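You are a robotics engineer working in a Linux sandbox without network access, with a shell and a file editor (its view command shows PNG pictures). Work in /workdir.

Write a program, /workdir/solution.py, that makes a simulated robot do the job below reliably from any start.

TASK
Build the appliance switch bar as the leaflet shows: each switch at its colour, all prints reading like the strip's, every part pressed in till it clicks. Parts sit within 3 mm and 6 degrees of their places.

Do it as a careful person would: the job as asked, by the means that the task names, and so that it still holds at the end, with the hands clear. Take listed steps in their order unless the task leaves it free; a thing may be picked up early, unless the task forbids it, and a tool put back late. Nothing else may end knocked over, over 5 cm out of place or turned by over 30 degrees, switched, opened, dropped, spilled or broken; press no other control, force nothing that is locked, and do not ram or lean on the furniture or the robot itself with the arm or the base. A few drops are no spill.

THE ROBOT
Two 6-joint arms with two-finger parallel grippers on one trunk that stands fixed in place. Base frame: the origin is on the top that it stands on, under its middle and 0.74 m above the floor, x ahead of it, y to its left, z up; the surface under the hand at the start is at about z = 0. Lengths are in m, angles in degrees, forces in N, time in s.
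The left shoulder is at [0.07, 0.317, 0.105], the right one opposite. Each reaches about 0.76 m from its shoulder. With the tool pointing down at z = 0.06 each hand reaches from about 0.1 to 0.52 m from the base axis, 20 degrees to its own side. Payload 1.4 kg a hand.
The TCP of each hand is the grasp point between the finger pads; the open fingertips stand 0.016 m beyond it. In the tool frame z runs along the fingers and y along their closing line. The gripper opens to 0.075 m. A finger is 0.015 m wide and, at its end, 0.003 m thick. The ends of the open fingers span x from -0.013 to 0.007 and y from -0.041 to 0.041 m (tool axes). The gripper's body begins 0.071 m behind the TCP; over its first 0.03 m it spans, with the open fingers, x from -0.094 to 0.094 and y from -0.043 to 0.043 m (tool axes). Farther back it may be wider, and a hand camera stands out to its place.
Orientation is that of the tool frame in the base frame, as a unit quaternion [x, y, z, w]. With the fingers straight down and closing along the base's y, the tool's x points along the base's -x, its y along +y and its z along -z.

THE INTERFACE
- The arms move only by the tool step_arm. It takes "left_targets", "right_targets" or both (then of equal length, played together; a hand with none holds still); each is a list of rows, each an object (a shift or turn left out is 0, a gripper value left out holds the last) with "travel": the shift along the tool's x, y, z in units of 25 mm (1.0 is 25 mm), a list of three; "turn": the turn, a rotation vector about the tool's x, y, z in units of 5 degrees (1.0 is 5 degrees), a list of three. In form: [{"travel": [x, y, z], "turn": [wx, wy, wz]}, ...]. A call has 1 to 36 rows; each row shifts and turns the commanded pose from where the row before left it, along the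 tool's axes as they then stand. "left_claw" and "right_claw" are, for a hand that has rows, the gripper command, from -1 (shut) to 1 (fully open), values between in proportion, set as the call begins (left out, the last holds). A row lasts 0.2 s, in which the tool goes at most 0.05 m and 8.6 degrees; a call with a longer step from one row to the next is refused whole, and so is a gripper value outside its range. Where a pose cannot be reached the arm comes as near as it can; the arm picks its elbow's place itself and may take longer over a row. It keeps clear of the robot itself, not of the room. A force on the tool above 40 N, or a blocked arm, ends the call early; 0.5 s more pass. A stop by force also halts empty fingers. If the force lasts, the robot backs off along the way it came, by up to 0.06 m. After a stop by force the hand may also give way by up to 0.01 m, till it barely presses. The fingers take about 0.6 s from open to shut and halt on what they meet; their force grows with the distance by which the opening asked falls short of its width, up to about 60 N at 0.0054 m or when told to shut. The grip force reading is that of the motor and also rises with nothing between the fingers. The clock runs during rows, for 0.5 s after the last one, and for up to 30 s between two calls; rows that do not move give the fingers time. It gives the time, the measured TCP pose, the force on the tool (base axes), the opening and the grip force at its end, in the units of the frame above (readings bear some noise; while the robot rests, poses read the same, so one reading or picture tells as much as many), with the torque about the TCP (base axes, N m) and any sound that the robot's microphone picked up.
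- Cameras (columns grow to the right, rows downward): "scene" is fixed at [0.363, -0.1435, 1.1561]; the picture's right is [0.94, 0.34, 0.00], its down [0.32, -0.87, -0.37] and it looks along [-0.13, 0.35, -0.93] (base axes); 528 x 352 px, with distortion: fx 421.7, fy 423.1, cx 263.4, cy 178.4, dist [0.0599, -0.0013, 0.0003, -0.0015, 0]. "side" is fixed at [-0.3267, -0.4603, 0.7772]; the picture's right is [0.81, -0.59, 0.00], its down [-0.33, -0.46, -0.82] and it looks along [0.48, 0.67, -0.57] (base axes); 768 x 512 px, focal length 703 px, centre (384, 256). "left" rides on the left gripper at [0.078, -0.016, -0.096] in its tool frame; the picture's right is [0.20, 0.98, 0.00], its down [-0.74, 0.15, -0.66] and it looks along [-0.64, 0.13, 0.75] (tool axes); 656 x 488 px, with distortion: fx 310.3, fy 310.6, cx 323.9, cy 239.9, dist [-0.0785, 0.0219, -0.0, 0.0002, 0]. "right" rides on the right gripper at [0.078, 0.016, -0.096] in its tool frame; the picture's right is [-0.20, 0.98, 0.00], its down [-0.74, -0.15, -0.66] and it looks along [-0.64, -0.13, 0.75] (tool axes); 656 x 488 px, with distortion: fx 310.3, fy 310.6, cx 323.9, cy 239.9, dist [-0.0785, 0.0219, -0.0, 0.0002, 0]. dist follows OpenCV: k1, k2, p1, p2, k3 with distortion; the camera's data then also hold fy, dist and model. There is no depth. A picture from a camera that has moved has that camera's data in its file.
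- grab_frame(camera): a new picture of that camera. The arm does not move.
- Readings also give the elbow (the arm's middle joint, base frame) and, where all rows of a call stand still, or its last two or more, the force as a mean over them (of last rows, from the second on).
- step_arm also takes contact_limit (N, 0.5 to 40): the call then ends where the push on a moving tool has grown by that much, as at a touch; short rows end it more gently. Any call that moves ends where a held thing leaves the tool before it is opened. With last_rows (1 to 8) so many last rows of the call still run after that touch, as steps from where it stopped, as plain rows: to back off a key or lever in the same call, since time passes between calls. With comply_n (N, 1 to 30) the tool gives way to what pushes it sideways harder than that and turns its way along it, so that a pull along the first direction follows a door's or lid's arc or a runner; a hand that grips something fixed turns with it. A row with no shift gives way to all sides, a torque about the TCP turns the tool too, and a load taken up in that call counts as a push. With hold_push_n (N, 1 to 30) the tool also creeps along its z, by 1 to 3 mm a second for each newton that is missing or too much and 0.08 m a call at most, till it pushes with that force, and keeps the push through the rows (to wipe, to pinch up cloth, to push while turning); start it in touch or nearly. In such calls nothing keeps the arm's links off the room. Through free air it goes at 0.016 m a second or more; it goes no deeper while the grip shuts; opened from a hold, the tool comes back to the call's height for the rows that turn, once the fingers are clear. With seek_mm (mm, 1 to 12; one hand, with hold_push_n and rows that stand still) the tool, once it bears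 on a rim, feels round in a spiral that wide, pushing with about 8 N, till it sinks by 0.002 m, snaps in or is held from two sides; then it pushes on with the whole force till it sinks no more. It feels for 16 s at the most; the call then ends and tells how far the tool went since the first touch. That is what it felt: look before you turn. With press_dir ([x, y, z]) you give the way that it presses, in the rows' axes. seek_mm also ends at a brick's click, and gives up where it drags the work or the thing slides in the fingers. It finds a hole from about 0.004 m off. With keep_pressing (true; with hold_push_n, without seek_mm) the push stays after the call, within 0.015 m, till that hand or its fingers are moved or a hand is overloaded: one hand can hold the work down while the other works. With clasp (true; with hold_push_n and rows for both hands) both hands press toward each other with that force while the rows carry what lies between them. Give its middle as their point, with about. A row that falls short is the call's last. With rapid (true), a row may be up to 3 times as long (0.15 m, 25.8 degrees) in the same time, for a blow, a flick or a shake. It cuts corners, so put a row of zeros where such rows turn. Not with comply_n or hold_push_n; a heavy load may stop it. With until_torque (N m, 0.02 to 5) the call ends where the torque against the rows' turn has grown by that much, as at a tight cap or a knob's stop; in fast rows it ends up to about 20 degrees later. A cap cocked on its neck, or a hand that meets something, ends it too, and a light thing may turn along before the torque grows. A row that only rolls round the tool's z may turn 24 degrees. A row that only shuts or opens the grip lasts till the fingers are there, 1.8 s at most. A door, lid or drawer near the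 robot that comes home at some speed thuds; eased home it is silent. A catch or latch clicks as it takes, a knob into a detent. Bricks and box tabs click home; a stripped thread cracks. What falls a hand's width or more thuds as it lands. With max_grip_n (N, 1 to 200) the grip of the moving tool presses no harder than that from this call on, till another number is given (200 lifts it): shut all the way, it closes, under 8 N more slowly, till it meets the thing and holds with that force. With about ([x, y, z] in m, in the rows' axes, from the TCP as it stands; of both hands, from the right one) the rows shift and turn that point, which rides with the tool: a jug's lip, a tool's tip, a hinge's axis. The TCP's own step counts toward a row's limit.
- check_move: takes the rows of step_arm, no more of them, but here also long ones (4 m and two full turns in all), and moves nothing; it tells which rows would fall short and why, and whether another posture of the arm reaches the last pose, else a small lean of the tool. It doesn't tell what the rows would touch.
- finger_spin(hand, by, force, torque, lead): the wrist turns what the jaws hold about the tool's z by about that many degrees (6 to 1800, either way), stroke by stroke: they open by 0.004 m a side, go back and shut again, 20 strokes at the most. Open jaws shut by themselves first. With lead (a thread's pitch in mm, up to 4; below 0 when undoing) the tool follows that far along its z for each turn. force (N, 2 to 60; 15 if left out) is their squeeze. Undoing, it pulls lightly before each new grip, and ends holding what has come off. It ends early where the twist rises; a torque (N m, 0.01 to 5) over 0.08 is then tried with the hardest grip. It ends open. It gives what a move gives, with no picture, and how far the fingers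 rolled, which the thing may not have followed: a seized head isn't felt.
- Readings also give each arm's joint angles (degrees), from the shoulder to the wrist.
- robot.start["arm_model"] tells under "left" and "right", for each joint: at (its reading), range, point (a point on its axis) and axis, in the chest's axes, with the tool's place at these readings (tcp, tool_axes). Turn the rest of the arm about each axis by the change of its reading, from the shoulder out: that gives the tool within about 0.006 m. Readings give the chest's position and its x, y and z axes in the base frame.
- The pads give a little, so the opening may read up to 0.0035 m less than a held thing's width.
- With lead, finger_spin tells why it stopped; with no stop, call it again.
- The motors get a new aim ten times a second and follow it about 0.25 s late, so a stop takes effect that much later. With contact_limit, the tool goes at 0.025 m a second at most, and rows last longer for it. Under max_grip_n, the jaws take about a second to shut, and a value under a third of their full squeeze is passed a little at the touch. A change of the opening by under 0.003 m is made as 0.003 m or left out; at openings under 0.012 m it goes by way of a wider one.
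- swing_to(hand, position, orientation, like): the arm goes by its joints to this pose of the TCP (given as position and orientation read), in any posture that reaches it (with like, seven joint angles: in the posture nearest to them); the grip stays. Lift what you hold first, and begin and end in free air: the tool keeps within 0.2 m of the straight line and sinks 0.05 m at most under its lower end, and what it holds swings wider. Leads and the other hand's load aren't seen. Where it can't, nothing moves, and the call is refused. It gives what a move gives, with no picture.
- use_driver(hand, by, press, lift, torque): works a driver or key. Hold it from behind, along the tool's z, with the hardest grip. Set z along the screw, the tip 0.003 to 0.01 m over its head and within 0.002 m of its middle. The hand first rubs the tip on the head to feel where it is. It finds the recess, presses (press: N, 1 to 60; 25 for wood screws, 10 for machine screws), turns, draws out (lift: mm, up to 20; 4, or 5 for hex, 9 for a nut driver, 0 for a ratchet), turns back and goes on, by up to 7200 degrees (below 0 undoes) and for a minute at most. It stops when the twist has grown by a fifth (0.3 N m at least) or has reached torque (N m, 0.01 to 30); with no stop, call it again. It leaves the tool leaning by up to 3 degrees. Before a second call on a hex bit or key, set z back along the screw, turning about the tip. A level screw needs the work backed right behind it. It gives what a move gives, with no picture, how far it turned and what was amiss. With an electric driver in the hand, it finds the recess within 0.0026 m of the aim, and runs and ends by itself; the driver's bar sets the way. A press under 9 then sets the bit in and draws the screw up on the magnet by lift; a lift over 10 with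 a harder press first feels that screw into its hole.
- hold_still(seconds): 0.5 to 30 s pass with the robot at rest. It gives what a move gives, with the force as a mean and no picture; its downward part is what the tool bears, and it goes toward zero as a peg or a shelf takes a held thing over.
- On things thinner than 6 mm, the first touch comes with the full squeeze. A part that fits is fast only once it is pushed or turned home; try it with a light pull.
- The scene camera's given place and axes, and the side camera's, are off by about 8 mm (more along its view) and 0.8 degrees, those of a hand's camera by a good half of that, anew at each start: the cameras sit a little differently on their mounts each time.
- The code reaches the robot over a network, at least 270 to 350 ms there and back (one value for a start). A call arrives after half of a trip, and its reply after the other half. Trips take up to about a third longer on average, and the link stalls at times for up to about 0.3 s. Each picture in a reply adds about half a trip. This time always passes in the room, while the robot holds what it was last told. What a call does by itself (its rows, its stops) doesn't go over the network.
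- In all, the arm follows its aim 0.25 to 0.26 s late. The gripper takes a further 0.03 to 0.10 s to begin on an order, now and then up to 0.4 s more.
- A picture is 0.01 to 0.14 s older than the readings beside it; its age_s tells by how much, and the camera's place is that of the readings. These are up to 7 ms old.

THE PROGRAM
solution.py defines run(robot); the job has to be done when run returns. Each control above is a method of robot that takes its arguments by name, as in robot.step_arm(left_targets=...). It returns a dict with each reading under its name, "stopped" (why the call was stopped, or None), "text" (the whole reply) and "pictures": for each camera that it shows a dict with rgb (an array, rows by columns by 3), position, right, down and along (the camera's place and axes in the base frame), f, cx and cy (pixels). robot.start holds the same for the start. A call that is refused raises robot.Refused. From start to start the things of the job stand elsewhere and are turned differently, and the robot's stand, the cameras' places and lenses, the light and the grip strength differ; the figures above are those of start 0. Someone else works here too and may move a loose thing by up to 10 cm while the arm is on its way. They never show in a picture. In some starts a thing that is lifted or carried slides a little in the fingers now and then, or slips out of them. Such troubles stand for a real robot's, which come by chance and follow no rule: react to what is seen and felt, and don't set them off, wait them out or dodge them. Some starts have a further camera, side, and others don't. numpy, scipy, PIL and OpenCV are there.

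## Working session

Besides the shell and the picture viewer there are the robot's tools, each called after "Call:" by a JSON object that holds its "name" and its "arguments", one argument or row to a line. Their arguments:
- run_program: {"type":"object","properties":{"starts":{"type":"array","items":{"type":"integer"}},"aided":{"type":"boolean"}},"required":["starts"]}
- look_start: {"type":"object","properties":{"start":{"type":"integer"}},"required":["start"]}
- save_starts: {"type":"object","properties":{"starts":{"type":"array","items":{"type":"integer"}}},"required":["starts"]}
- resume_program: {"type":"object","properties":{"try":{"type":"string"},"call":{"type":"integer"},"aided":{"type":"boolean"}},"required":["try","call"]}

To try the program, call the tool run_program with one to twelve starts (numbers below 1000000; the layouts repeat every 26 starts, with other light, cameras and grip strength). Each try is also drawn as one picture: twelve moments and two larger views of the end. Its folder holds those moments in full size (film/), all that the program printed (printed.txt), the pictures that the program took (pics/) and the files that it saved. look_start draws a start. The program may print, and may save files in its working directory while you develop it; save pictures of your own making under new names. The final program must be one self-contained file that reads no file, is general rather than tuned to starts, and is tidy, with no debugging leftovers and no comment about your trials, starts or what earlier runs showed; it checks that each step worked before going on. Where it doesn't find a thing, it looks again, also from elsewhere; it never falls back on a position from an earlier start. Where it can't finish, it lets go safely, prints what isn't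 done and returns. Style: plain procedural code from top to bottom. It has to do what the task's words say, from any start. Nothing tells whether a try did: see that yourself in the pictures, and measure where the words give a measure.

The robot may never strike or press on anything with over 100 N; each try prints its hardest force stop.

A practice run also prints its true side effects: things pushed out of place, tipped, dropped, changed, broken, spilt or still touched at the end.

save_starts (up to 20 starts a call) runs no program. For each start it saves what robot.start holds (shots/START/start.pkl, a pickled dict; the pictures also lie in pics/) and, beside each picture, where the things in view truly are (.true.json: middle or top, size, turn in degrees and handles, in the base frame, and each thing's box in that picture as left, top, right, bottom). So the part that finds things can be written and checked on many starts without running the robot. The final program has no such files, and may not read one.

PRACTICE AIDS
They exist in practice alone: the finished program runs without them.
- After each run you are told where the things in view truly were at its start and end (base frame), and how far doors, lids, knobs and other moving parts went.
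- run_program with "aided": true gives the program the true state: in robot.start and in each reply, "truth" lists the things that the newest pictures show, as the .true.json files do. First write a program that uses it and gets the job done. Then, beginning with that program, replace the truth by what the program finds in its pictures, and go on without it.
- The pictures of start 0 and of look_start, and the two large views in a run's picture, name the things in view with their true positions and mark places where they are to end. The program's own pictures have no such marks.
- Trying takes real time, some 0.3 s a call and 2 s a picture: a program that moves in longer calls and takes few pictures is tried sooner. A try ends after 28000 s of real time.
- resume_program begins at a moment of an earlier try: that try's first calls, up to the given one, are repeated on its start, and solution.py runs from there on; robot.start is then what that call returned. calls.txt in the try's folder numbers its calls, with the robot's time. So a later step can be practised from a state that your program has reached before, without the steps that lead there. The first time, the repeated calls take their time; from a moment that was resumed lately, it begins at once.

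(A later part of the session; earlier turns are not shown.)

```bash
cd /workdir; cat src/3_vision*
```

```text
# ---------------------------------------------------------------- fitting shapes to pictures

def make_view(picture, camera=None):
    """An undistorted picture with its camera's pose and maps of its edges by direction."""
    lens = np.array([(picture["f"], 0, picture["cx"]), (0, picture.get("fy", picture["f"]), picture["cy"]), (0, 0, 1)])
    size = picture["rgb"].shape[1::-1]
    maps = cv2.initUndistortRectifyMap(lens, np.array(picture.get("dist", np.zeros(5)), float), None, lens, size, cv2.CV_32F)
    rgb = cv2.remap(picture["rgb"].astype(np.float32), *maps, cv2.INTER_CUBIC, borderMode=cv2.BORDER_REPLICATE)
    rgb = cv2.GaussianBlur(np.clip(rgb, 0, 255), (0, 0), 0.6)
    if camera is None:
        camera = shift(*np.multiply(picture["position"], 1000))
        camera[:3, :3] = Rotation.from_matrix(np.transpose([picture[k] for k in ("right", "down", "along")])).as_matrix()
    return Record(rgb=rgb, lens=lens, size=np.array(size), camera=camera, screens=[], edge_maps={})


def edge_maps(view, blur):
    if 0 not in view.edge_maps:
        soft = cv2.GaussianBlur(np.sqrt(view.rgb + 8), (0, 0), 0.7)
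        dx, dy = (cv2.Sobel(soft, cv2.CV_32F, k, 1 - k, scale=1 / 8) for k in (1, 0))
        xx, xy, yy = ((a * b).sum(2) for a, b in ((dx, dx), (dx, dy), (dy, dy)))
        strength, angle = (xx + yy) / (xx + yy + 0.12), np.arctan2(2 * xy, xx - yy)
        view.edge_maps[0] = [strength * np.maximum(np.cos(angle - np.float32(k * np.pi / 4)), 0) ** 2 for k in range(8)]
    if blur not in view.edge_maps:
        kernel = cv2.getStructuringElement(cv2.MORPH_ELLIPSE, (blur | 1, blur | 1))
        maps = np.array([cv2.GaussianBlur(cv2.dilate(one, kernel), (0, 0), blur / 2) for one in view.edge_maps[0]])
        maps -= 0.6 * maps.mean(0)
        maps[:, [0, -1]] = maps[:, :, [0, -1]] = 0
        view.edge_maps[blur] = maps
    return view.edge_maps[blur]


def project(view, points, pose=np.eye(4)):
    seen = carry(inv(view.camera) @ pose, points) @ view.lens.T
    return seen[..., :2] / np.maximum(seen[..., 2:], 1e-3)


def in_frame(view, pixels, border):
    return ((pixels > border) & (pixels < view.size - 1 - border)).all(-1)


def colours_at(view, pixels):
    pixels = np.atleast_3d(pixels.astype(np.float32)).reshape(len(pixels), -1, 2)
    return cv2.remap(view.rgb, pixels, None, cv2.INTER_LINEAR, borderMode=cv2.BORDER_REPLICATE)


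def visible_edges(view, shape, pose, screens=None):
    """The shape's edge points that can be seen, with the edges' normals in the picture."""
    pixels = project(view, shape.points, pose)
    along = project(view, shape.points + shape.directions, pose) - pixels
    length = norm(along, axis=1)
    shown = in_frame(view, pixels, 4) & (length > 0.15)
    if shape.planes is not None:
        shown[shown] = ~hidden(shape.planes, shape.points[shown], (inv(pose) @ view.camera)[:3, 3])
    if screens is not None:
        shown[shown] = ~hidden(screens, carry(pose, shape.points[shown]), view.camera[:3, 3])
    return shape.points[shown], along[shown, ::-1] * (-1, 1) / length[shown, None]


def rate(view, shape, poses, blur, screens=None, most=160):
    """How well each of some like poses of the shape lies on the picture's edges."""
    points, normals = visible_edges(view, shape, poses[0], screens)
    if len(points) < 12:
        return np.zeros(len(poses))
    every = len(points) // most + 1
    layer = np.round(np.arctan2(normals[::every, 1], normals[::every, 0]) * 8 / np.pi).astype(int) % 8

    def score(some):
        x, y = np.moveaxis(np.clip(project(view, points[::every], some) + 0.5, 0, view.size - 1).astype(int), -1, 0)
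        return edge_maps(view, blur)[layer, y, x].mean(1)

    return in_batches(score, poses)


def edge_offsets(view, pixels, normals, reach):
    """How far along its normal the picture has an edge for each pixel, and how far to trust it."""
    steps = np.arange(-reach - 2.0, reach + 3)
    across = pixels[:, None] + steps[:, None] * normals[:, None]
    profile = sum(colours_at(view, across + k * normals[:, None, ::-1] * (-1, 1)) for k in (-2, 0, 2)) / 3
    slope = norm(profile[:, 2:] - profile[:, :-2], axis=2) / 2
    middle = slope[:, 1:-1]
    contrast = middle / np.sqrt(profile[:, 2:-2].mean(2) / 128 + 0.15)
    peaks = (middle >= slope[:, :-2]) & (middle > slope[:, 2:]) & (contrast > 4.5)
    merit = peaks * np.sqrt(contrast) * np.exp(-(steps[2:-2] / reach) ** 2)
    row, best = np.arange(len(pixels)), merit.argmax(1)
    a, b, c = (slope[row, best + k] for k in range(3))
    trust = peaks[row, best] * np.minimum(1, contrast[row, best] / 16)
    return np.where(trust > 0, steps[best + 2] + 0.5 * (a - c) / np.minimum(a - 2 * b + c, -1e-6), 0), trust


def align(view, shape, pose, pivot, doubt, screens=None, move=np.zeros(6), reaches=(6, 4, 3, 2, 2)):
    """Moves the shape about the pivot, within the doubt, till its edges lie on the picture's."""
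    local, prior = inv(pivot) @ pose, np.diag(1 / np.square(doubt))
    for reach in reaches:
        points, normals = visible_edges(view, shape, pivot @ twist(move) @ local, screens)
        if len(points) < 12:
            return Record(pose=pose, score=0, count=0)
        pixels = project(view, points, pivot @ twist(move) @ local)
        offsets, trust = edge_offsets(view, pixels, normals, reach)
        nudged = project(view, points, pivot @ twist(move + np.eye(6) * 0.01) @ local)
        slope = ((nudged - pixels) * normals).sum(2).T / 0.01
        change = np.zeros(6)
        for _ in range(4):
            misses = offsets - slope @ change
            weights = trust / (1 + (misses * 4 / reach) ** 2) ** 2 * 4 / reach ** 2
            knowledge = slope.T @ (slope * weights[:, None])
            change = np.linalg.solve(knowledge + prior, slope.T @ (weights * offsets) - prior @ move)
        move = move + change
    hits = (trust > 0) & (np.abs(misses) < 0.8)
    return Record(pose=pivot @ twist(move) @ local, score=hits.mean(), count=len(points), move=move, knowledge=knowledge)


def fit(view, shape, pose, pivot, doubt, screens=None, enough=0.7, tries=3):
    """Like align, but if that fails it searches the whole doubt from coarse to fine."""
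    doubt = np.array(doubt, float)
    best = align(view, shape, pose, pivot, doubt, screens)
    for _ in range(tries):
        if best.score >= enough:
            break
        moves = np.zeros((1, 6))
        for blur, share in ((9, 1), (5, 0.4), (3, 0.15)):
            moves = np.r_[moves, moves[job.random.integers(len(moves), size=2500)] + job.random.normal(size=(2500, 6)) * doubt * share]
            moves = moves[np.argsort(-rate(view, shape, pivot @ twist(moves) @ inv(pivot) @ pose, blur, screens))[:12]]
        for move in moves[[0, 5]]:
            best = max(best, align(view, shape, pose, pivot, doubt, screens, move), key=lambda result: result.score)
    return best


def calibrate_mount(hand, view):
    """Finds where the camera sits on the gripper from the edges of the fingers."""
    edges = []
    for side, corners in ((-1, [(7.44, 2.83, 15.96), (6.8, 0, 15.96), (7.57, 7.74, -11.82), (7.62, 21.11, -44),
                                (-4.98, -0.4, 14.61), (-45.9, 2.05, -32)]),
                          (1, [(7.77, 2.69, 15.7), (6.78, 0, 15.7), (8.08, 7.29, -11.96), (8.21, 22.11, -48),
                               (-4.59, -0.38, 14.54), (-45.5, 1.83, -32)])):
        corners = (np.array(corners) + (0, hand.width / 2, 0)) * (1, side * hand.side, 1)
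        edges += list(corners[[(0, 2), (2, 3), (0, 1), (4, 5)], :])
    points, directions = spread_along(edges, 1)
    fingers = Record(points=points, directions=directions, planes=None)
    view.camera = hand.mount
    result = fit(view, fingers, np.eye(4), shift(*hand.mount[:3, 3]), (5, 5, 5, 0.3, 0.3, 0.3), enough=0.9)
    if result.score > 0.6:
        hand.mount = inv(result.pose) @ hand.mount
    return result.score > 0.6


def built_shape():
    """The bar with all that has been fitted to it so far."""
    pieces = [(BAR, np.eye(4))] + [(SHAPES[part.kind], part.pose) for part in job.parts if part.fitted and part.kind != "grommet"]
    return Record(points=np.concatenate([carry(pose, shape.points) for shape, pose in pieces]),
                  directions=np.concatenate([shape.directions @ pose[:3, :3].T for shape, pose in pieces]),
                  planes=faces(np.concatenate([carry(pose, shape.solids) for shape, pose in pieces])))


def fit_bar(view, bar, tool, doubt, screens, thorough):
    """Most of the bar's edges run along it and still match when it is off lengthwise, so slid fits are tried too."""
    first = fit(view, bar, np.eye(4), tool, doubt, screens, *((0.82, 10) if thorough else (0.65, 2)))
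    moves = untwist(inv(tool) @ shift((-6, -3, 3, 6), 0, 0) @ first.pose @ tool)
    slid = best_of(align(view, bar, np.eye(4), tool, doubt, screens, move) for move in moves)
    return slid if slid.score > first.score + 0.04 else first


def look(hand):
    """A picture from the hand, placed by the bar where that is in sight, else by the arm's model."""
    picture = take_picture(hand.name)
    tool = tool_at(hand, hand.q)
    view = make_view(picture, tool @ hand.mount)
    gripper = list(gripper_solids(hand.width))
    held = [] if hand.held is None else list(carry(hand.grip, SHAPES[hand.held.kind].solids))
    screens = faces([*carry(tool, np.array(gripper + held)), *arm_solids(hand, hand.q)[:-2], *LEAFLETS])
    slope = sensitivity(hand, hand.q)
    floor = np.array([0.45, 0.45, 0.45, 0.17, 0.17, 0.17])
    doubt = np.sqrt(np.diag(slope @ hand.doubt @ slope.T) + 4 * floor ** 2)
    bar = built_shape()
    view.placed = False
    if len(visible_edges(view, bar, np.eye(4), screens)[0]) > 70:
        result = fit_bar(view, bar, tool, doubt, screens, not hand.calibrated)
        view.placed = result.score > (0.5 if hand.calibrated else 0.62) and result.count > 70
        if view.placed:
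            tool = inv(result.pose) @ tool
            learn(hand, hand.q, tool, np.diag(floor ** 2) + 4 * inv(result.knowledge + np.eye(6) * 1e-3))
    view.hand, view.tool, view.camera = hand, tool, tool @ hand.mount
    view.bias = inv(tool) @ tool_at(hand, hand.q)
    if hand.held is not None:
        hand.held.pose = tool @ hand.grip
    view.screens = [*carry(tool, np.array(gripper)), *arm_solids(hand, hand.q)[:-2]]
    view.doubt = np.where(view.placed, floor * 2, doubt)
    if view.placed:
        read_strip(view)
    return view


def search_bar(view):
    """Likely poses of the bar on the bench, in the frame that the view's camera is given in."""
    places = lattice(np.arange(120, 460, 6), np.arange(-150, 520, 6))
    places = places[np.argsort(norm(places - places.mean(0), axis=1))]
    blur = 3 if view.camera[2, 3] > 600 else 9
    board = np.r_[lattice((-150, -138, 138, 150), (-30, 0, 30), [18]), lattice(np.arange(-120, 121, 40), [45], [18])]
    guesses = []
    for angle in np.arange(-126, -53, 4):
        poses = shift(*places.T, 0) @ turn("z", angle)
        poses = poses[in_frame(view, project(view, poses[:, :3, 3]), 20)]
        if len(poses):
            red, green, _ = np.moveaxis(colours_at(view, project(view, board, poses)), -1, 0)
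            scores = rate(view, BAR, poses, blur) * (red > 1.13 * green).mean(1)
            guesses += [(scores[k], poses[k]) for k in np.argsort(-scores)[:40:10]]
    guesses.sort(key=lambda guess: -guess[0])
    doubt = (8, 8, 8, 1, 1, 3) if blur == 3 else (15, 15, 12, 4, 4, 4)
    results = [fit(view, BAR, pose, pose, doubt, tries=int(blur > 3)) for score, pose in guesses[:12] if score > 0.6 * guesses[0][0]]
    return max(results, key=lambda result: result.score, default=Record(score=0))


# ---------------------------------------------------------------- recognising the parts

LEGIBLE = 1000  # the evidence for a module's kind once its print has been read


def hue_name(colours):
    """The rocker colour of each pixel, or "" where it is too pale or too dark for one."""
    hue, saturation, value = cv2.cvtColor(np.float32(colours).reshape(-1, 1, 3) / 255, cv2.COLOR_RGB2HSV)[:, 0].T
    names = np.select([(hue < 14) | (hue > 330), (hue > 38) & (hue < 66) & (saturation > 0.6),
                       (hue > 112) & (hue < 170) & (saturation > 0.42), (hue > 195) & (hue < 250)], COLOURS, "")
    return np.where((saturation > 0.33) & (saturation * value > 0.1), names, "")


def commonest_hue(colours, share):
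    names = hue_name(colours)
    best = max(COLOURS, key=lambda name: (names == name).sum())
    return best if (names == best).mean() > share else "fuse"


def read_print(view, pose, kind):
    """1 where the module's print (a word over a bar) is upright, -1 where it is upside down, 0 where it is not legible."""
    patch = lattice(np.arange(-7.5, 7.6, 0.5), np.arange(-13, 13.1, 0.5), [FLANGE + (0.25 if kind == "fuse" else 3)])
    grey = colours_at(view, project(view, patch, pose)).mean(2).reshape(31, 53) * (-1 if kind == "yellow" else 1)
    x, y = np.abs(patch[:, 0]).reshape(31, 53)[4:-4, 4:-4], patch[:, 1].reshape(31, 53)[4:-4, 4:-4]
    if kind == "fuse":
        ink = 1.0 * (x < 5.8) * (np.abs(y - 6.4) < 2.3) + (x < 4.8) * (np.abs(y + 7.5) < 0.9)
    else:
        ink = 0.4 * (np.abs(y - 6.3) < 1.7) + (x < 3.6) * (np.abs(y + 7.6) < 1.4)
    grey, *prints = (cv2.GaussianBlur(one, (0, 0), 1) - cv2.GaussianBlur(one, (0, 1), 7)
                     for one in map(np.float32, (grey, ink, ink[:, ::-1])))
    upright, reverse = (cv2.matchTemplate(grey, one, cv2.TM_CCOEFF_NORMED).max() for one in prints)
    return np.sign(upright - reverse) * (max(upright, reverse) > 0.82 and abs(upright - reverse) > 0.1)


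def read_module(view, part, screens):
    """Reads a module's colour and which way its print runs. Glare hides colours, so the lack of one counts for little."""
    eye = (inv(part.pose) @ view.camera)[:3, 3]
    face = lattice(np.arange(-7.5, 8), np.arange(-12.5, 13), [FLANGE + 1.5])
    rim = np.r_[lattice([-9.6, 9.6], np.arange(-12.5, 13), [FLANGE + 1.7]), lattice(np.arange(-7.5, 8), [-14.3, 14.3], [FLANGE + 1.7])]
    outward = np.where(np.abs(rim[:, 0]) > 9, np.sign(rim[:, 0]) * eye[0], np.sign(rim[:, 1]) * eye[1])
    points, facing = np.r_[face, rim], np.r_[np.full(len(face), eye[2] - FLANGE), 2 * outward] / norm(eye)
    pixels = project(view, points, part.pose)
    shown = (facing > 0.25) & in_frame(view, pixels, 2) & ~hidden(SHAPES["module"].planes, points, eye, 0.6)
    shown &= ~hidden(screens, carry(part.pose, points), view.camera[:3, 3], 1)
    area = facing[shown].sum() * (view.lens[0, 0] / norm(eye)) ** 2
    if area < 25:
        return
    kind = commonest_hue(colours_at(view, pixels[shown]), 0.35)
    way = read_print(view, part.pose, kind) if shown[:len(face)].mean() > 0.85 and area > 150 else 0
    evidence = LEGIBLE if way else min(area, 600) if kind != "fuse" else 25 * (area > 250)
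    if evidence > 0.7 * part.evidence:
        part.kind, part.evidence = kind, evidence
    if way < 0:
        part.pose = part.pose @ turn("z", 180)


def read_strip(view):
    """Notes the colour of the strip's mark at each slot that is in full view; a fuse has none."""
    screens = screens_for(view)
    for x, votes in zip(SLOTS, job.strip):
        points = lattice(x + np.arange(-8, 9, 4), (-38, -35.5), [18.2])
        pixels = project(view, points)
        if in_frame(view, pixels, 4).all() and not hidden(screens, points, view.camera[:3, 3]).any():
            votes.append(commonest_hue(colours_at(view, pixels), 0.5))


def screens_for(view, part=None):
    others = [carry(other.pose, SHAPES[other.kind].solids) for other in job.parts if other is not part]
    return faces([*view.screens, *BAR.solids, *LEAFLETS, *(solid for solids in others for solid in solids)])


def is_bench(colours):
    """The bench is a pale green."""
    red, green, blue = np.moveaxis(np.log(colours + 6), -1, 0)
    greenness = green - (red + blue) / 2
    return (greenness > 0.075) & (greenness < 0.5) & (red - green < 0.04)


def looks_right(view, kind, pose, screens):
    """Whether the picture has the part's colour where it would be: white on a module's top, black all over a grommet."""
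    if kind in FRAMES:
        return True
    if kind == "grommet":
        points = carry(pose, circle(0, 0, CAP / 2, 9))
    else:
        solids = carry(pose, SHAPES[kind].solids)
        quads = sides(solids[:2])[faces(solids[:2])[..., 2].T > 0.6]
        rims = np.concatenate([quads, (quads + np.roll(quads, 1, 1)) / 2], 1)
        points = (0.86 * rims + 0.14 * rims.mean(1, keepdims=True)).reshape(-1, 3)
        screens = np.concatenate([screens, faces(solids)], 1)
    points = points[in_frame(view, project(view, points), 2) & ~hidden(screens, points, view.camera[:3, 3])]
    everything = view.rgb[::8, ::8].reshape(-1, 3)
    if len(points) < 3 or not is_bench(everything).any():
        return False
    colours = colours_at(view, project(view, points))[:, 0]
    brightness = np.percentile(colours.mean(1), 65) / np.median(everything[is_bench(everything)].mean(1))
    return brightness < 0.8 if kind == "grommet" else brightness > 0.88 and is_bench(colours).mean() < 0.6


def fixtures(kind, form="solids"):
    """The planes of what a part of this kind could lie on or against."""
    parts = [part for part in job.parts if part.fitted or part.kind in FRAMES and part.kind != kind]
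    return faces([*BAR.solids, *RACK, *LEAFLETS, *(solid for part in parts for solid in carry(part.pose, getattr(SHAPES[part.kind], form)))])


def on_support(kind, points):
    """The points, brought to the height of the bench or the level surface above it."""
    planes, points = fixtures(kind, "hull"), np.multiply(points, (1, 1, 0))
    levels = (BOX_TOP + GRID_THICK, FLOOR, 18, 12, 6)
    return points + np.outer(np.select([distance(planes, points + (0, 0, z - 2)) < 0 for z in levels], levels), (0, 0, 1))


def at_rest(part):
    """The part's pose, set down on what is under it, if it is close to a way of resting there."""
    up = part.pose[2, :3]
    for rest in RESTS[part.kind]:
        ups = (rest @ turn("z", np.arange(0, 360, 3 if part.kind == "grommet" else 180)))[:, 2, :3]
        for height in rest[2, 3] + np.r_[0, on_support(part.kind, [part.pose[:3, 3]])[:, 2]]:
            if (ups @ up).max() > 0.99 and abs(part.pose[2, 3] - height) < 4:
                pose = part.pose @ twist(np.r_[0, 0, 0, np.degrees(np.cross(ups[(ups @ up).argmax()], up))])
                return raised(pose, height - pose[2, 3])
    return None


def least_score(kind):
    """The share of its edges that a part must show; a black one shows few."""
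    return 0.44 if kind == "grommet" else 0.53


def new_part(kind, pose, score):
    return Record(kind=kind, pose=pose, score=score, fitted=False, evidence=0, failures=0, misses=0)


def best_of(parts):
    return max(parts, key=lambda part: part.score, default=None)


def could_lie(kind, pose, planes, leeway):
    """Whether the part would neither float nor be sunk into something."""
    points = carry(pose, SHAPES[kind].points)
    return -leeway < min(distance(planes, points).min(), points[:, 2].min()) < leeway + 4


def match(view, kind, places, turns, screens, doubt, tried, blur):
    """The fits that pass for a part at one of the places, turned in one of the ways."""
    shape, planes, guesses = SHAPES[kind], fixtures(kind), []
    places = places[np.argsort(norm(places - places.mean(0), axis=1))]
    for turned in turns:
        poses = shift(*places.T) @ turned
        scores = rate(view, shape, poses, blur, most=70)
        guesses.append((scores.max(), poses[scores.argmax()].copy()))
    guesses.sort(key=lambda guess: -guess[0])
    results = [fit(view, shape, pose, shift(*pose[:3, 3]), np.hypot(doubt, view.doubt), screens, tries=int(blur > 5))
               for _, pose in guesses[:tried]]
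    return [new_part(kind, result.pose, result.score) for result in results
            if result.score > least_score(kind) and result.count > (80 if blur > 5 else 30)
            and could_lie(kind, result.pose, planes, 2.8 + view.doubt[2]) and looks_right(view, kind, result.pose, screens)]


def search_resting(view, kind, place, screens):
    """Fits of a module or grommet that rests on something level about this place."""
    places, found = on_support(kind, lattice(np.arange(-18, 19, 3), np.arange(-18, 19, 3), [0]) + place), []
    blur = 3 if norm(view.camera[:3, 3] - places[0]) > 230 else 5
    for rest in RESTS[kind]:
        angles = np.arange(0, 360 if abs(rest[2, 2]) < 0.9 else 180 if kind == "module" else 1, 10)
        turns = turn("z", angles) @ shift(*-carry(rest, (0, 0, -5 * (kind == "module")))[:2], 0) @ rest
        found += match(view, kind, places, turns, screens, (4, 4, 1, 1, 1, 8), 5 if rest is ON_SIDE else 2, blur)
    return [part for part in found if part.score > 0.6 or at_rest(part) is not None and part.pose[2, 3] < (8 if kind == "grommet" else 26)]


def search_fallen(view, kind, screens, around=None):
    """Fits of a module or grommet that lies on or against whatever stands on the bench, a module in any pose."""
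    eye, bench = view.camera[:3, 3], is_bench(view.rgb)
    brightness = view.rgb.mean(2) / np.median(view.rgb.mean(2)[bench]) if bench.any() else bench
    alike = ~bench & (view.rgb[..., 0] < 1.2 * view.rgb[..., 1]) & (brightness < 0.8 if kind == "grommet" else brightness > 0.35)
    places = lattice(np.arange(*BENCH[:2], 4), np.arange(*BENCH[2:], 4), (13, 31, 70, 84))
    places = places[norm(places - eye, axis=1) < 300 if around is None else norm(places - around, axis=1) < 32]
    places = places[in_plain_sight(view, places)]
    x, y = project(view, places).astype(int).T
    places = places[cv2.blur(alike.astype(np.float32), (25, 25))[y, x] > 0.35]
    gap = np.minimum(distance(fixtures(kind), places), places[:, 2])
    places = places[(gap > 4) & (gap < 20) & ~hidden(screens, places, eye, -3)]
    spins = Rotation.from_quat(job.random.normal(size=(1200, 4))).as_rotvec()
    turns, found = twist(np.degrees(np.c_[0 * spins, spins])) @ shift(0, 0, 5), []
    while len(places) > 5:
        near = norm(places - places[0], axis=1) < (60 if kind in MODULES else 32)
        if kind in MODULES:
            found += match(view, kind, places[near], turns, screens, (4, 4, 6, 8, 8, 8), 16, 9)
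        else:
            found += search_resting(view, kind, places[near].mean(0), screens)
        places = places[~near]
    return [part for part in found if part.score > least_score(kind) + 0.18]


def refit(view, part, share=0.65):
    """Looks for the part close to where it was. Gives True, False, or None if that place is out of sight."""
    shape, screens = SHAPES[part.kind], screens_for(view, part)
    whole = (~hidden(shape.planes, shape.points, (inv(part.pose) @ view.camera)[:3, 3])).sum()
    if len(visible_edges(view, shape, part.pose, screens)[0]) < whole * (0.3 if part.kind in FRAMES else share):
        return None
    pose, doubt = at_rest(part), (2.5, 2.5, 1, 1, 1, 4)
    if pose is None:
        pose, doubt = part.pose, doubt if part.kind in FRAMES and part.pose[2, 2] > 0.999 else (3, 3, 3, 4, 4, 4)
    result = fit(view, shape, pose, shift(*pose[:3, 3]), np.hypot(doubt, view.doubt), screens, 0.68, 2)
    if result.score < least_score(part.kind) or not looks_right(view, part.kind, result.pose, screens):
        return False
    part.pose, part.score = result.pose, result.score
    if part.kind in MODULES:
        read_module(view, part, screens)
    return True


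def reconsider(view, part, score):
    """Whether another pose at its place suits the part better: a grommet looks much alike in all, and by a fixture a part may lean."""
    screens, place = screens_for(view, part), part.pose[:3, 3]
    rivals = search_resting(view, "grommet", place, screens) if part.kind == "grommet" else []
    if part.kind in MODULES and distance(fixtures(part.kind), carry(part.pose, SHAPES[part.kind].points)).min() < 8:
        rivals += search_fallen(view, part.kind, screens, place)
    best = best_of(rival for rival in rivals if rival.score > score + 0.07 and is_new(rival, part))
    if best is not None:
        dbg('  RECONSIDERED', '%.2f -> %.2f' % (score, best.score), part.pose[2, :3], best.pose[2, :3], best.pose[:3, 3] - place)
        part.pose, part.score, part.evidence = best.pose, best.score, min(part.evidence, LEGIBLE - 1)
    return best is not None


def in_plain_sight(view, points):
    rays = view.camera[:3, 3] - points
    return (in_frame(view, project(view, points), 22) & (norm(rays, axis=1) < 400) & (rays[:, 2] > 0.55 * norm(rays, axis=1))
            & ~hidden(faces(view.screens), points, view.camera[:3, 3], 7))


def forget(part):
    job.parts = [other for other in job.parts if other is not part]


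def is_new(part, but=None):
    return is_over_bench(part.pose[:3, 3], 8) and all(
        norm(part.pose[:3, 3] - other.pose[:3, 3]) > 18 for other in job.parts if other.kind not in FRAMES and other is not but)


def adopt(view, found):
    """Adds the best of some fits to the list of parts, and gives it."""
    part = best_of(filter(is_new, found))
    if part is not None:
        if part.kind in MODULES:
            read_module(view, part, screens_for(view))
        job.parts.append(part)
    return part


def search_frame(view, kind):
    """The grid or the plate, wherever it lies or leans in this view, or None."""
    shape, screens, planes = SHAPES[kind], screens_for(view), fixtures(kind)
    places = lattice(np.arange(BENCH[0] + 100, BENCH[1] - 100, 5), np.arange(-150, BENCH[3], 5), (0, 12, 24, 36, BOX_TOP, 62))
    places = places[in_frame(view, project(view, places), 0) & (norm(places - view.camera[:3, 3], axis=1) < 380)]
    places = places[np.argsort(norm(project(view, places) - view.size / 2, axis=1))]
    found = []
    for roll in (0, -20, 20, -40, 40, -60, 60) if len(places) else ():
        guesses = []
        for angle in range(-90, 90, 4):
            poses = shift(*places.T) @ turn("z", angle) @ turn("x", roll)
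            scores = rate(view, shape, poses, 9, most=60)
            likely = [k for k in np.argsort(-scores)[:160:4] if could_lie(kind, poses[k], planes, 10)]
            guesses += zip(scores[likely[:3]], poses[likely[:3]])
        guesses.sort(key=lambda guess: -guess[0])
        results = [fit(view, shape, pose, pose, (6, 6, 8, 8, 5, 3), screens, tries=1) for _, pose in guesses[:12]]
        found += [new_part(kind, result.pose, result.score) for result in results
                  if result.count > 90 and result.score > 0.68 and could_lie(kind, result.pose, planes, 2.8 + view.doubt[2])]
        if found and best_of(found).score > 0.8:
            break
    return best_of(found)


def notice(view, but=None):
    """Brings the list of loose parts up to date with what this view shows."""
    for part in [part for part in job.parts if not part.fitted and part is not view.hand.held and part is not but]:
        if in_plain_sight(view, part.pose[None, :3, 3])[0] and refit(view, part) is False and part.kind not in FRAMES:
            forget(part)
    for kind in set(FRAMES) - {part.kind for part in job.parts}:
        job.parts += filter(None, [search_frame(view, kind)])
    pixels = lattice(np.arange(3, view.size[0], 4), np.arange(3, view.size[1], 4))
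    pixels = pixels[~is_bench(colours_at(view, pixels)[:, 0])]
    rays = np.c_[pixels, np.ones(len(pixels))] @ (view.camera[:3, :3] @ inv(view.lens)).T
    eye = view.camera[:3, 3]
    rays = rays[rays[:, 2] < -0.5 * norm(rays, axis=1)]
    points = eye + rays * (12 - eye[2]) / rays[:, 2:]
    points = points[is_over_bench(points) & (norm(points - eye, axis=1) < 420)]
    held = [carry(part.pose, solid) for part in job.parts if part is view.hand.held for solid in SHAPES[part.kind].hull]
    known = faces([*view.screens, *held, *surroundings(view.hand)])
    on_bench = eye + (points - eye) * (eye[2] - 1) / (eye[2] - 12)
    points = points[~hidden(known, on_bench, eye, 3)]
    for _ in range(8):
        if len(points) < 8:
            break
        areas = (4 * norm(points - eye, axis=1) / view.lens[0, 0]) ** 2
        near = norm(points[::3, None] - points, axis=2) < 20
        if (near @ areas).max() < 130:
            break
        place = points[near[(near @ areas).argmax()]].mean(0)
        part = adopt(view, [one for kind in ("module", "grommet") for one in search_resting(view, kind, place, screens_for(view))])
        if part is not None:
            points = points[~hidden(faces(carry(part.pose, SHAPES[part.kind].hull)), points, eye, 4)]
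        points = points[norm(points - place, axis=1) > 22]
```

```bash
cd /workdir; cat src/4_search* src/5_planning*
```

```text
# ---------------------------------------------------------------- looking round

def park(hand):
    """Folds the arm where it is, then swings it aside."""
    anchor(hand)
    follow(hand, [np.r_[hand.aim[0], FOLDED[1:5], hand.aim[5]], hand.aside])


def make_room_for(hand):
    other = job.hands["right" if hand.name == "left" else "left"]
    if np.abs(other.q - other.aside).max() > 5:
        travel(other, other.aside)


def reach_any(hand, postures):
    """Goes to the first of some postures that there is a clear way to."""
    for q in postures[:4]:
        try:
            travel(hand, q, 75)
            return True
        except Trouble:
            continue
    return False


def viewpoints(hand, target, ranges, margin=20):
    """Clear postures from which the hand's camera sees a point, the nearest first."""
    angle, tilt, reach = lattice(np.arange(0, 360, 15), (-25, -12, 0, 12, 25), ranges).T
    sight = np.outer(reach, (-0.33, 0.05 * hand.side, 0.94)) + hand.mount[:3, 3]
    q = joints_for(hand, shift(*target) @ turn("z", angle) @ turn("y", tilt) @ DOWN @ shift(*-sight.T))
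    q = q[slack(q) > 1]
    if len(q):
        planes = faces(surroundings(hand))
        q = q[clearance(hand, q, planes, 75, load_points(hand)) > margin]
        eyes = (tool_at(hand, q) @ hand.mount)[:, :3, 3]
        q = q[[not hidden(planes, [np.add(target, (0, 0, 20))], eye)[0] for eye in eyes]]
    return q[np.argsort(norm((q - hand.q) * EFFORT, axis=1))]


def find_bar():
    """Finds the bar roughly, and with that where the arms stand in its frame."""
    hand = job.hands["left"]
    for swing in (None, -10, -45, 25):
        if swing is None:
            view = make_view(take_picture("scene"))
        else:
            follow(hand, [np.array([swing, -25, 115, 85, 0, 0.0])])
            view = make_view(take_picture("left"), hand.read @ hand.mount)
        result = search_bar(view)
        if result.score > 0.4:
            level = shift(*result.pose[:2, 3], 0) @ turn("z", np.degrees(np.arctan2(result.pose[1, 0], result.pose[0, 0])))
            for each in job.hands.values():
                each.stand, each.errors, each.doubt = inv(level) @ each.foot, 0 * ERROR_SIZES, np.diag(ERROR_SIZES ** 2)
                # The tool itself is nearly where it is read, whatever the joints' offsets.
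                q = np.array([0, 15, 100, 65, 0, 0.0])
                learn(each, q, tool_at(each, q), np.diag(np.square([14, 14, 5, 30, 30, 30])))
            if calibrate_arm(hand):
                return
    raise Trouble("the bar was not found")


def calibrate_arm(hand):
    """Looks at the bar from unlike postures."""
    make_room_for(hand)
    nearest = np.clip(hand.stand[0, 3], -70, 100)
    tried, sights = [], 0
    for attempt in range(10):
        target = (nearest + (job.random.uniform(-50, 50) if attempt else 0), 0, 40)
        q = viewpoints(hand, target, (190, 230) if attempt < 5 else (190, 240, 290), 25 if sights else 45 - 2 * attempt)
        if len(q):
            novelty = np.min([norm(q - old, axis=1) for old in tried], 0) if tried else -norm(q[:, 4:], axis=1)
            reach_any(hand, q[np.argsort(0.2 * norm(q - hand.q, axis=1) - np.minimum(novelty, 70))])
            tried.append(hand.q)
            sights += look(hand).placed
            hand.calibrated = sights >= 2
        if sights == 4:
            break
    hand.usable = hand.calibrated
    return hand.calibrated


def call_on(hand):
    """Readies an arm for work."""
    make_room_for(hand)
    if not hand.calibrated and not calibrate_arm(hand):
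        raise Trouble("the %s arm can't see the bar" % hand.name)


def explore(found, around=None, fallen=None):
    """Looks over the bench, or the part of it round a place, till found() holds.
    Failing that, the pictures are searched for a part of the fallen kind in any pose."""
    cells = lattice(np.arange(BENCH[0] + 20, BENCH[1] - 40, 30), np.arange(BENCH[2] + 50, BENCH[3] - 20, 30), [20])
    if around is not None:
        cells = cells[norm(cells[:, :2] - around[:2], axis=1) < 130]
    cells[distance(BAR.planes, cells) < 8, 2] = 62
    for hand in job.hands.values():
        cells = cells[distance(faces(arm_solids(hand, hand.q)[:5]), cells) > 8]
    views = []
    for hand, reach in zip(job.hands.values(), (570, 520)):
        for _ in range(20):
            mine = norm(cells[:, :2] - hand.stand[:2, 3], axis=1) < reach
            if found() or not mine.any():
                break
            if not hand.calibrated and not calibrate_arm(hand):
                break
            make_room_for(hand)
            first = np.argmin(np.where(mine, norm(cells - tool_at(hand, hand.q)[:3, 3], axis=1), np.inf))
            target = cells[mine & (norm(cells - cells[first], axis=1) < 150)].mean(0)
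            choices = viewpoints(hand, target, (240, 280))[:60]
            if not len(choices):
                choices = viewpoints(hand, cells[first], (180, 240, 300))[:60]
            gripper = gripper_solids(75)
            gains = [in_plain_sight(Record(camera=tool @ hand.mount, lens=hand.lens, size=hand.size, screens=carry(tool, gripper)), cells).sum()
                     for tool in tool_at(hand, choices)] if len(choices) else []
            if reach_any(hand, choices[np.argsort(-np.divide(gains, 150 + norm((choices - hand.q) * EFFORT, axis=1)))]):
                view = look(hand)
                notice(view)
                view.edge_maps.clear()
                views.append(view)
                seen = in_plain_sight(view, cells) & ~hidden(faces([*BAR.solids, *LEAFLETS]), cells, view.camera[:3, 3])
            else:
                seen = np.zeros(len(cells), bool)
            cells = cells[~seen & ((np.arange(len(cells)) != first) | (seen.sum() > 3))]
    if views and fallen in (*MODULES, "grommet") and not found():
        fits = []
        for view in views:
            fits += [(part.score, view, part) for part in search_fallen(view, fallen, screens_for(view)) if is_new(part)]
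            view.edge_maps.clear()
        for _, view, part in sorted(fits, key=lambda one: one[0])[-1:]:
            adopt(view, [part])
        dbg('  FALLEN', fallen, found() and (job.parts[-1].pose[:3, 3], job.parts[-1].pose[2, :3], job.parts[-1].score))
    return found()


def get_ready(robot):
    job.robot, job.reading = robot, robot.start
    for name in ("left", "right"):
        set_up_hand(name)
    take_reading(robot.start)
    for hand in job.hands.values():
        view = make_view(robot.start["pictures"][hand.name])
        hand.lens, hand.size = view.lens, view.size
        known = calibrate_mount(hand, view)
        park(hand)
        if not known:
            calibrate_mount(hand, make_view(take_picture(hand.name)))
    find_bar()
    job.parts += [new_part(kind, pose, 0) for kind, pose in RACK_PLACES.items()]


# ---------------------------------------------------------------- planning a part's way to its seat

def grasp_pair(place, tilt, width, cost, pad=(1, 0, 13), play=8):
    """The two grasps that close along the place's y, tilted about it, with the place at this point of the pads."""
    return [Record(tool=place @ turn("y", tilt) @ DOWN @ turn("z", flip) @ inv(shift(*pad)),
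                   width=width, opening=min(75, width + 2 * play), cost=cost) for flip in (0, 180)]


def grasps_for(kind):
    """Grasps as poses of the tool in the part's frame; the usual ones cost nothing."""
    grasps = []
    if kind == "grommet":
        for tilt, play in lattice((-16, -8, 0, -25, 12, -35, 24, 35), (7, 4)):
            place, pad = shift(0, 0, 2.6 + 4.5 * abs(np.sin(np.radians(tilt)))), (1.3 - np.clip(tilt / 8, -2, 2), 0, 16)
            grasps += grasp_pair(place, tilt, 25.5, abs(tilt + 12) // 10 + 7 - play, pad, play)[:1]
        for tilt, play in lattice(np.arange(48, 313, 12), (7, 4)):
            height, depth = (CAP / 2, 12) if abs(tilt - 180) > 55 else (CAP - 2.4 - 6.5 * abs(np.sin(np.radians(tilt))), 16)
            grasps += grasp_pair(shift(0, 0, height), tilt, 25.5, 11 - play, (1.3, 0, depth), play)[:1]
        grasps += grasp_pair(shift(0, 0, -1.5), 180, 16, 12, (1.3, 0, 16), 4)[:1]
    elif kind in FRAMES:
        width = np.ptp(SHAPES[kind].skin[:, 1])
        for x, tilt, depth in lattice((0, -30, 30, -60, 60), (0, -12, 12, -24, 24), (9, 14)):
            cost = (x / 15) ** 2 + abs(tilt) // 13 * 2 + depth - 9
            grasps += grasp_pair(shift(x, 0, 4.5), tilt, width, cost, (0, 0, depth))
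        for x, side, tilt in lattice((-13, 13, -39, 39, -65, 65), (-1, 1), (0,) if kind == "grid" else (0, -20, 20)):
            grasps += grasp_pair(shift(x, side * (width / 2 - 4.8), 4.5), tilt, 9.6, 12 + abs(x) // 20, (-1.5, 0, 13.5), 6)
    else:
        flange, across, deep = shift(0, 0, FLANGE / 2), turn("z", 90), shift(0, 0, -4.8) @ turn("x", 90)
        grasps += grasp_pair(flange, 0, 38, 0, (-1, 0, 13)) + grasp_pair(flange @ across, 0, 24.8, 12, (-1, 0, 13))
        grasps += grasp_pair(shift(0, 0, -10), 180, 32.9, 3)
        for side in (-1, 1):
            grasps += grasp_pair(flange, 20 * side, 38, 6, (-1, 0, 13))
            for tilt in (126, 135, 144):
                grasps += grasp_pair(shift(2 * side, 0, -13), tilt * side, 32.9, 3)
            for tilt in (36, 42, 48, 57, 66, 75, 84.4, 94, 103, 112, 122, 132):
                grasps += grasp_pair(flange @ shift(3.5 * side, 0, 0), tilt * side, 38, 0 if tilt in (42, 84.4) else 1)
                grasps += grasp_pair(flange @ shift(6 * side, 0, 0), tilt * side, 38, 8, play=4)
            for tilt in (42, 54, 66, 78, 90, 102, 114, 126, 138):
                grasps += grasp_pair(deep @ shift(3 * side, 0, 0), tilt * side, 34.8, 12, play=5)
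                grasps += grasp_pair(flange @ across @ shift(10 * side, 0, 0), tilt * side, 24.8, 3)
            grasps += grasp_pair(flange @ shift(10.5 * side, 0, 0), 84.4 * side, 38, 9, play=5)
    return grasps


def hold_costs(hand, tools, opening, planes, lean, least=1):
    """How awkward it is to take or let go of a part with the tool at these poses; endless where it can't be done."""
    costs = np.full(len(tools), np.inf)
    left = np.flatnonzero(hand.usable & (tools[:, 2, 2] < -np.cos(np.radians(lean))))
    if len(left):
        q, above = joints_for(hand, np.array([tools[left], hover_over(tools[left])]))
        spare = np.minimum(slack(q), slack(above) + 1)
        left, q, above, spare = (values[spare > 1.5] for values in (left, q, above, spare))
    if len(left):
        gap = np.minimum(clearance(hand, q, planes, opening), clearance(hand, above, planes, opening) - 2)
        strain = np.abs(q[:, 4]) / 60 + np.maximum(q[:, 2] - 128, 0) / 4 + np.maximum(opening * np.abs(tools[left, 2, 1]) - 6, 0)
        costs[left] = np.where(gap > least, 14 / np.maximum(gap, 1) + 8 / spare + strain, np.inf)
    return costs + 3 * (hand.name == "right")


def placing_costs(hand, plan, grasp, planes, least=1):
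    tools = plan.poses @ grasp.tool
    return np.r_[hold_costs(hand, tools[plan.is_seat], grasp.width + 5, planes, plan.lean, least),
                 hold_costs(hand, tools[~plan.is_seat], grasp.opening, planes, 56, least)]


def resting_places(part, seat):
    """Poses on free bench, near the part and its seat, in which it can be set down for a new grasp."""
    if part.kind in FRAMES:
        places = shift((-155, 0, 155), 135, 12)
        others = [other.pose[:3, 3] for other in job.parts if other.kind in FRAMES and not other.fitted and other is not part]
        return places[[all(norm(place[:3, 3] - other) > 280 for other in others) for place in places]]
    spots = lattice(np.arange(BENCH[0] + 70, BENCH[1] - 60, 20), np.arange(BENCH[2] + 70, BENCH[3] - 10, 20), [10])
    hand = job.hands["left"]
    room = distance(faces([*surroundings(hand, part), *arm_solids(hand, hand.q)[:5]]), spots)
    merit = 2.5 * np.minimum(room, 90) + 60 * is_over_bench(spots, 130) - 0.6 * norm(spots - seat[:3, 3], axis=1) - 0.4 * norm(spots - part.pose[:3, 3], axis=1)
    chosen = []
    for spot in spots[room > 45][np.argsort(-merit[room > 45])]:
        if len(chosen) < 9 + 3 * min(part.failures, 4) and all(norm(spot - other) > 65 for other in chosen):
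            chosen.append(spot)
    standing, tipped, on_edge, upside_down = GROMMET_RESTS
    halfway = (tipped, raised(on_edge @ turn("y", 5), 2.7)) if part.pose[2, 2] < 0.5 else ()
    rests = [standing] + [rest @ turn("z", k) for rest in halfway for k in (0, 180)] + [upside_down] * int(part.pose[2, 2] < -0.5)
    if part.kind in MODULES:
        now = max((rest @ turn("z", k) for rest in MODULE_RESTS for k in (0, 180)), key=lambda rest: rest[2, :3] @ part.pose[2, :3])
        rests = [UPRIGHT] if now[2, 2] > 0.9 else [UPRIGHT, now] if now[2, 2] > -0.9 else [UPRIGHT, now, ON_SIDE]
    turned = np.concatenate([turn("z", np.arange(0, 360, 20)) @ rest for rest in rests])
    return np.concatenate([shift(x, y, 0) @ turned for x, y, _ in chosen])


def make_plan(part, seat):
    """The poses that the part can be brought to, with the cost of getting from each to the seat."""
    seats = seat @ turn("z", np.arange(0, 360, 90 if part.kind == "grommet" else 360))
    poses = np.r_[seats, resting_places(part, seat)]
    plan = Record(poses=poses, is_seat=np.arange(len(poses)) < len(seats), lean=12 if part.kind in MODULES else 28,
                  planes={name: faces(surroundings(hand, part)) for name, hand in job.hands.items()})
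    costs = np.array([placing_costs(hand, plan, grasp, plan.planes[hand.name]) + grasp.cost / 2 for hand in job.hands.values()
                      for grasp in grasps_for(part.kind) if grasp.cost <= 4 * (part.failures + (part.kind == "grommet" and part.pose[2, 2] < 0.9))])
    detour = (norm(poses[:, :3, 3] - seat[:3, 3], axis=1) + norm(poses[:, :3, 3] - part.pose[:3, 3], axis=1)) / 150
    plan.to_go = np.where(plan.is_seat, 0, np.inf)
    for _ in range(4):
        onward = (costs + plan.to_go).min(1, keepdims=True)
        plan.to_go = np.where(plan.is_seat, 0, (costs + onward).min(0) + detour + 12)
    return plan


def like_poses(part):
    """The poses that can't be told from the part's own."""
    return part.pose @ turn("z", np.arange(0, 360, 15 if part.kind == "grommet" else 360))


def choose_grasp(part, plan):
    """The best hand and grasp for the part as it lies, if there is one. After failures, chance has a say."""
    poses, options = like_poses(part), []
    for hand in job.hands.values():
        for grasp in grasps_for(part.kind):
            costs = hold_costs(hand, poses @ grasp.tool, grasp.opening, plan.planes[hand.name], 56)
            costs += grasp.cost + part.failures * job.random.uniform(0, 4, len(poses))
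            options.append((costs.min(), hand, grasp, poses[costs.argmin()]))
    least, best = np.inf, (None, None)
    for cost, hand, grasp, pose in sorted(options, key=lambda option: option[0]):
        if cost + (0 if abs(grasp.tool[2, 2]) > 0.85 else plan.to_go[~plan.is_seat].min()) < least:
            cost += (placing_costs(hand, plan, grasp, plan.planes[hand.name]) + plan.to_go).min()
            if cost < least:
                least, best, part.pose = cost, (hand, grasp), pose
    return best


def choose_place(hand, plan, may_fit):
    """The index of the best of the plan's poses for the part as it is held, if it can be brought to any."""
    as_held = Record(tool=inv(hand.grip), width=hand.grasp.width, opening=hand.grasp.opening)
    costs = placing_costs(hand, plan, as_held, faces(surroundings(hand)), -0.7) + np.minimum(plan.to_go, 500)
    costs += norm(joints_for(hand, plan.poses @ as_held.tool) - hand.q, axis=1) / 100
    costs[plan.is_seat] += 0 if may_fit else np.inf
    return costs.argmin() if np.isfinite(costs.min()) else None


def touches(spot, turns, width, but=None, moves=()):
    """Ways to set the fingertips on a spot and then move them, as (cost, hand, pose of the tool), the best first."""
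    ways = []
    for hand in job.hands.values():
        tools = spot @ turns @ DOWN @ shift(-1.3, 0, -16)
        costs = hold_costs(hand, tools, width, faces(surroundings(hand, None if moves else but)), 56) + 30 * (1 + tools[:, 2, 2])
        for move in moves:
            tools, costs = tools[np.isfinite(costs)], costs[np.isfinite(costs)]
            costs += hold_costs(hand, shift(*move) @ tools, width, faces(surroundings(hand, but)), 56)
        ways += [(cost, hand, tool) for cost, tool in zip(costs, tools) if np.isfinite(cost)]
    return sorted(ways, key=lambda way: way[0])


def choose_shove(part):
    """A hand, a pose of its shut fingers behind the part and a move that pushes that to where it is easier to take."""
    skin = carry(part.pose, SHAPES[part.kind].skin)
    middle = (skin.min(0) + skin.max(0)) / 2
    planes = {name: faces(surroundings(hand, part)) for name, hand in job.hands.items()}
    left = job.hands["left"]
    near = faces([*surroundings(left, part), *arm_solids(left, left.q)[:5]])
    headings = turn("z", np.arange(0, 360, 20) + job.random.uniform(0, 20))[:, :3, 0]
    room = np.array([[distance(near, skin + heading * far).min() for far in (0, 9, 22, 45)] for heading in headings])
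    free = (room.min(1) > np.minimum(room[:, 0] - 1, 4)) & is_over_bench(middle + 45 * headings, 45)
    ends = (shift(*45 * headings.T)[:, None] @ like_poses(part)).reshape(-1, 4, 4)
    costs = np.min([hold_costs(hand, ends @ grasp.tool, grasp.opening, planes[hand.name], 56) + grasp.cost
                    for hand in job.hands.values() for grasp in grasps_for(part.kind)], 0).reshape(len(headings), -1).min(1)
    towards, lean, spin = job.random.uniform(0, (360, 55, 360), (900, 3)).T
    turns = turn("z", towards) @ turn("y", lean) @ turn("z", spin)
    for heading in headings[free][np.argsort((np.minimum(costs, 40) - np.minimum(room[:, -1], 90) / 3)[free])]:
        for gap in (9, 20):
            spot, move = middle + (((skin - middle) @ heading).min() - gap) * heading, (gap + 40) * heading
            ways = touches(shift(*spot[:2], skin[:, 2].min() + 8), turns, 0, part, [move, move / 2])
            if ways and ways[0][0] < 45:
                return *ways[0][1:], move
    raise Trouble("the part can't be got at")
```

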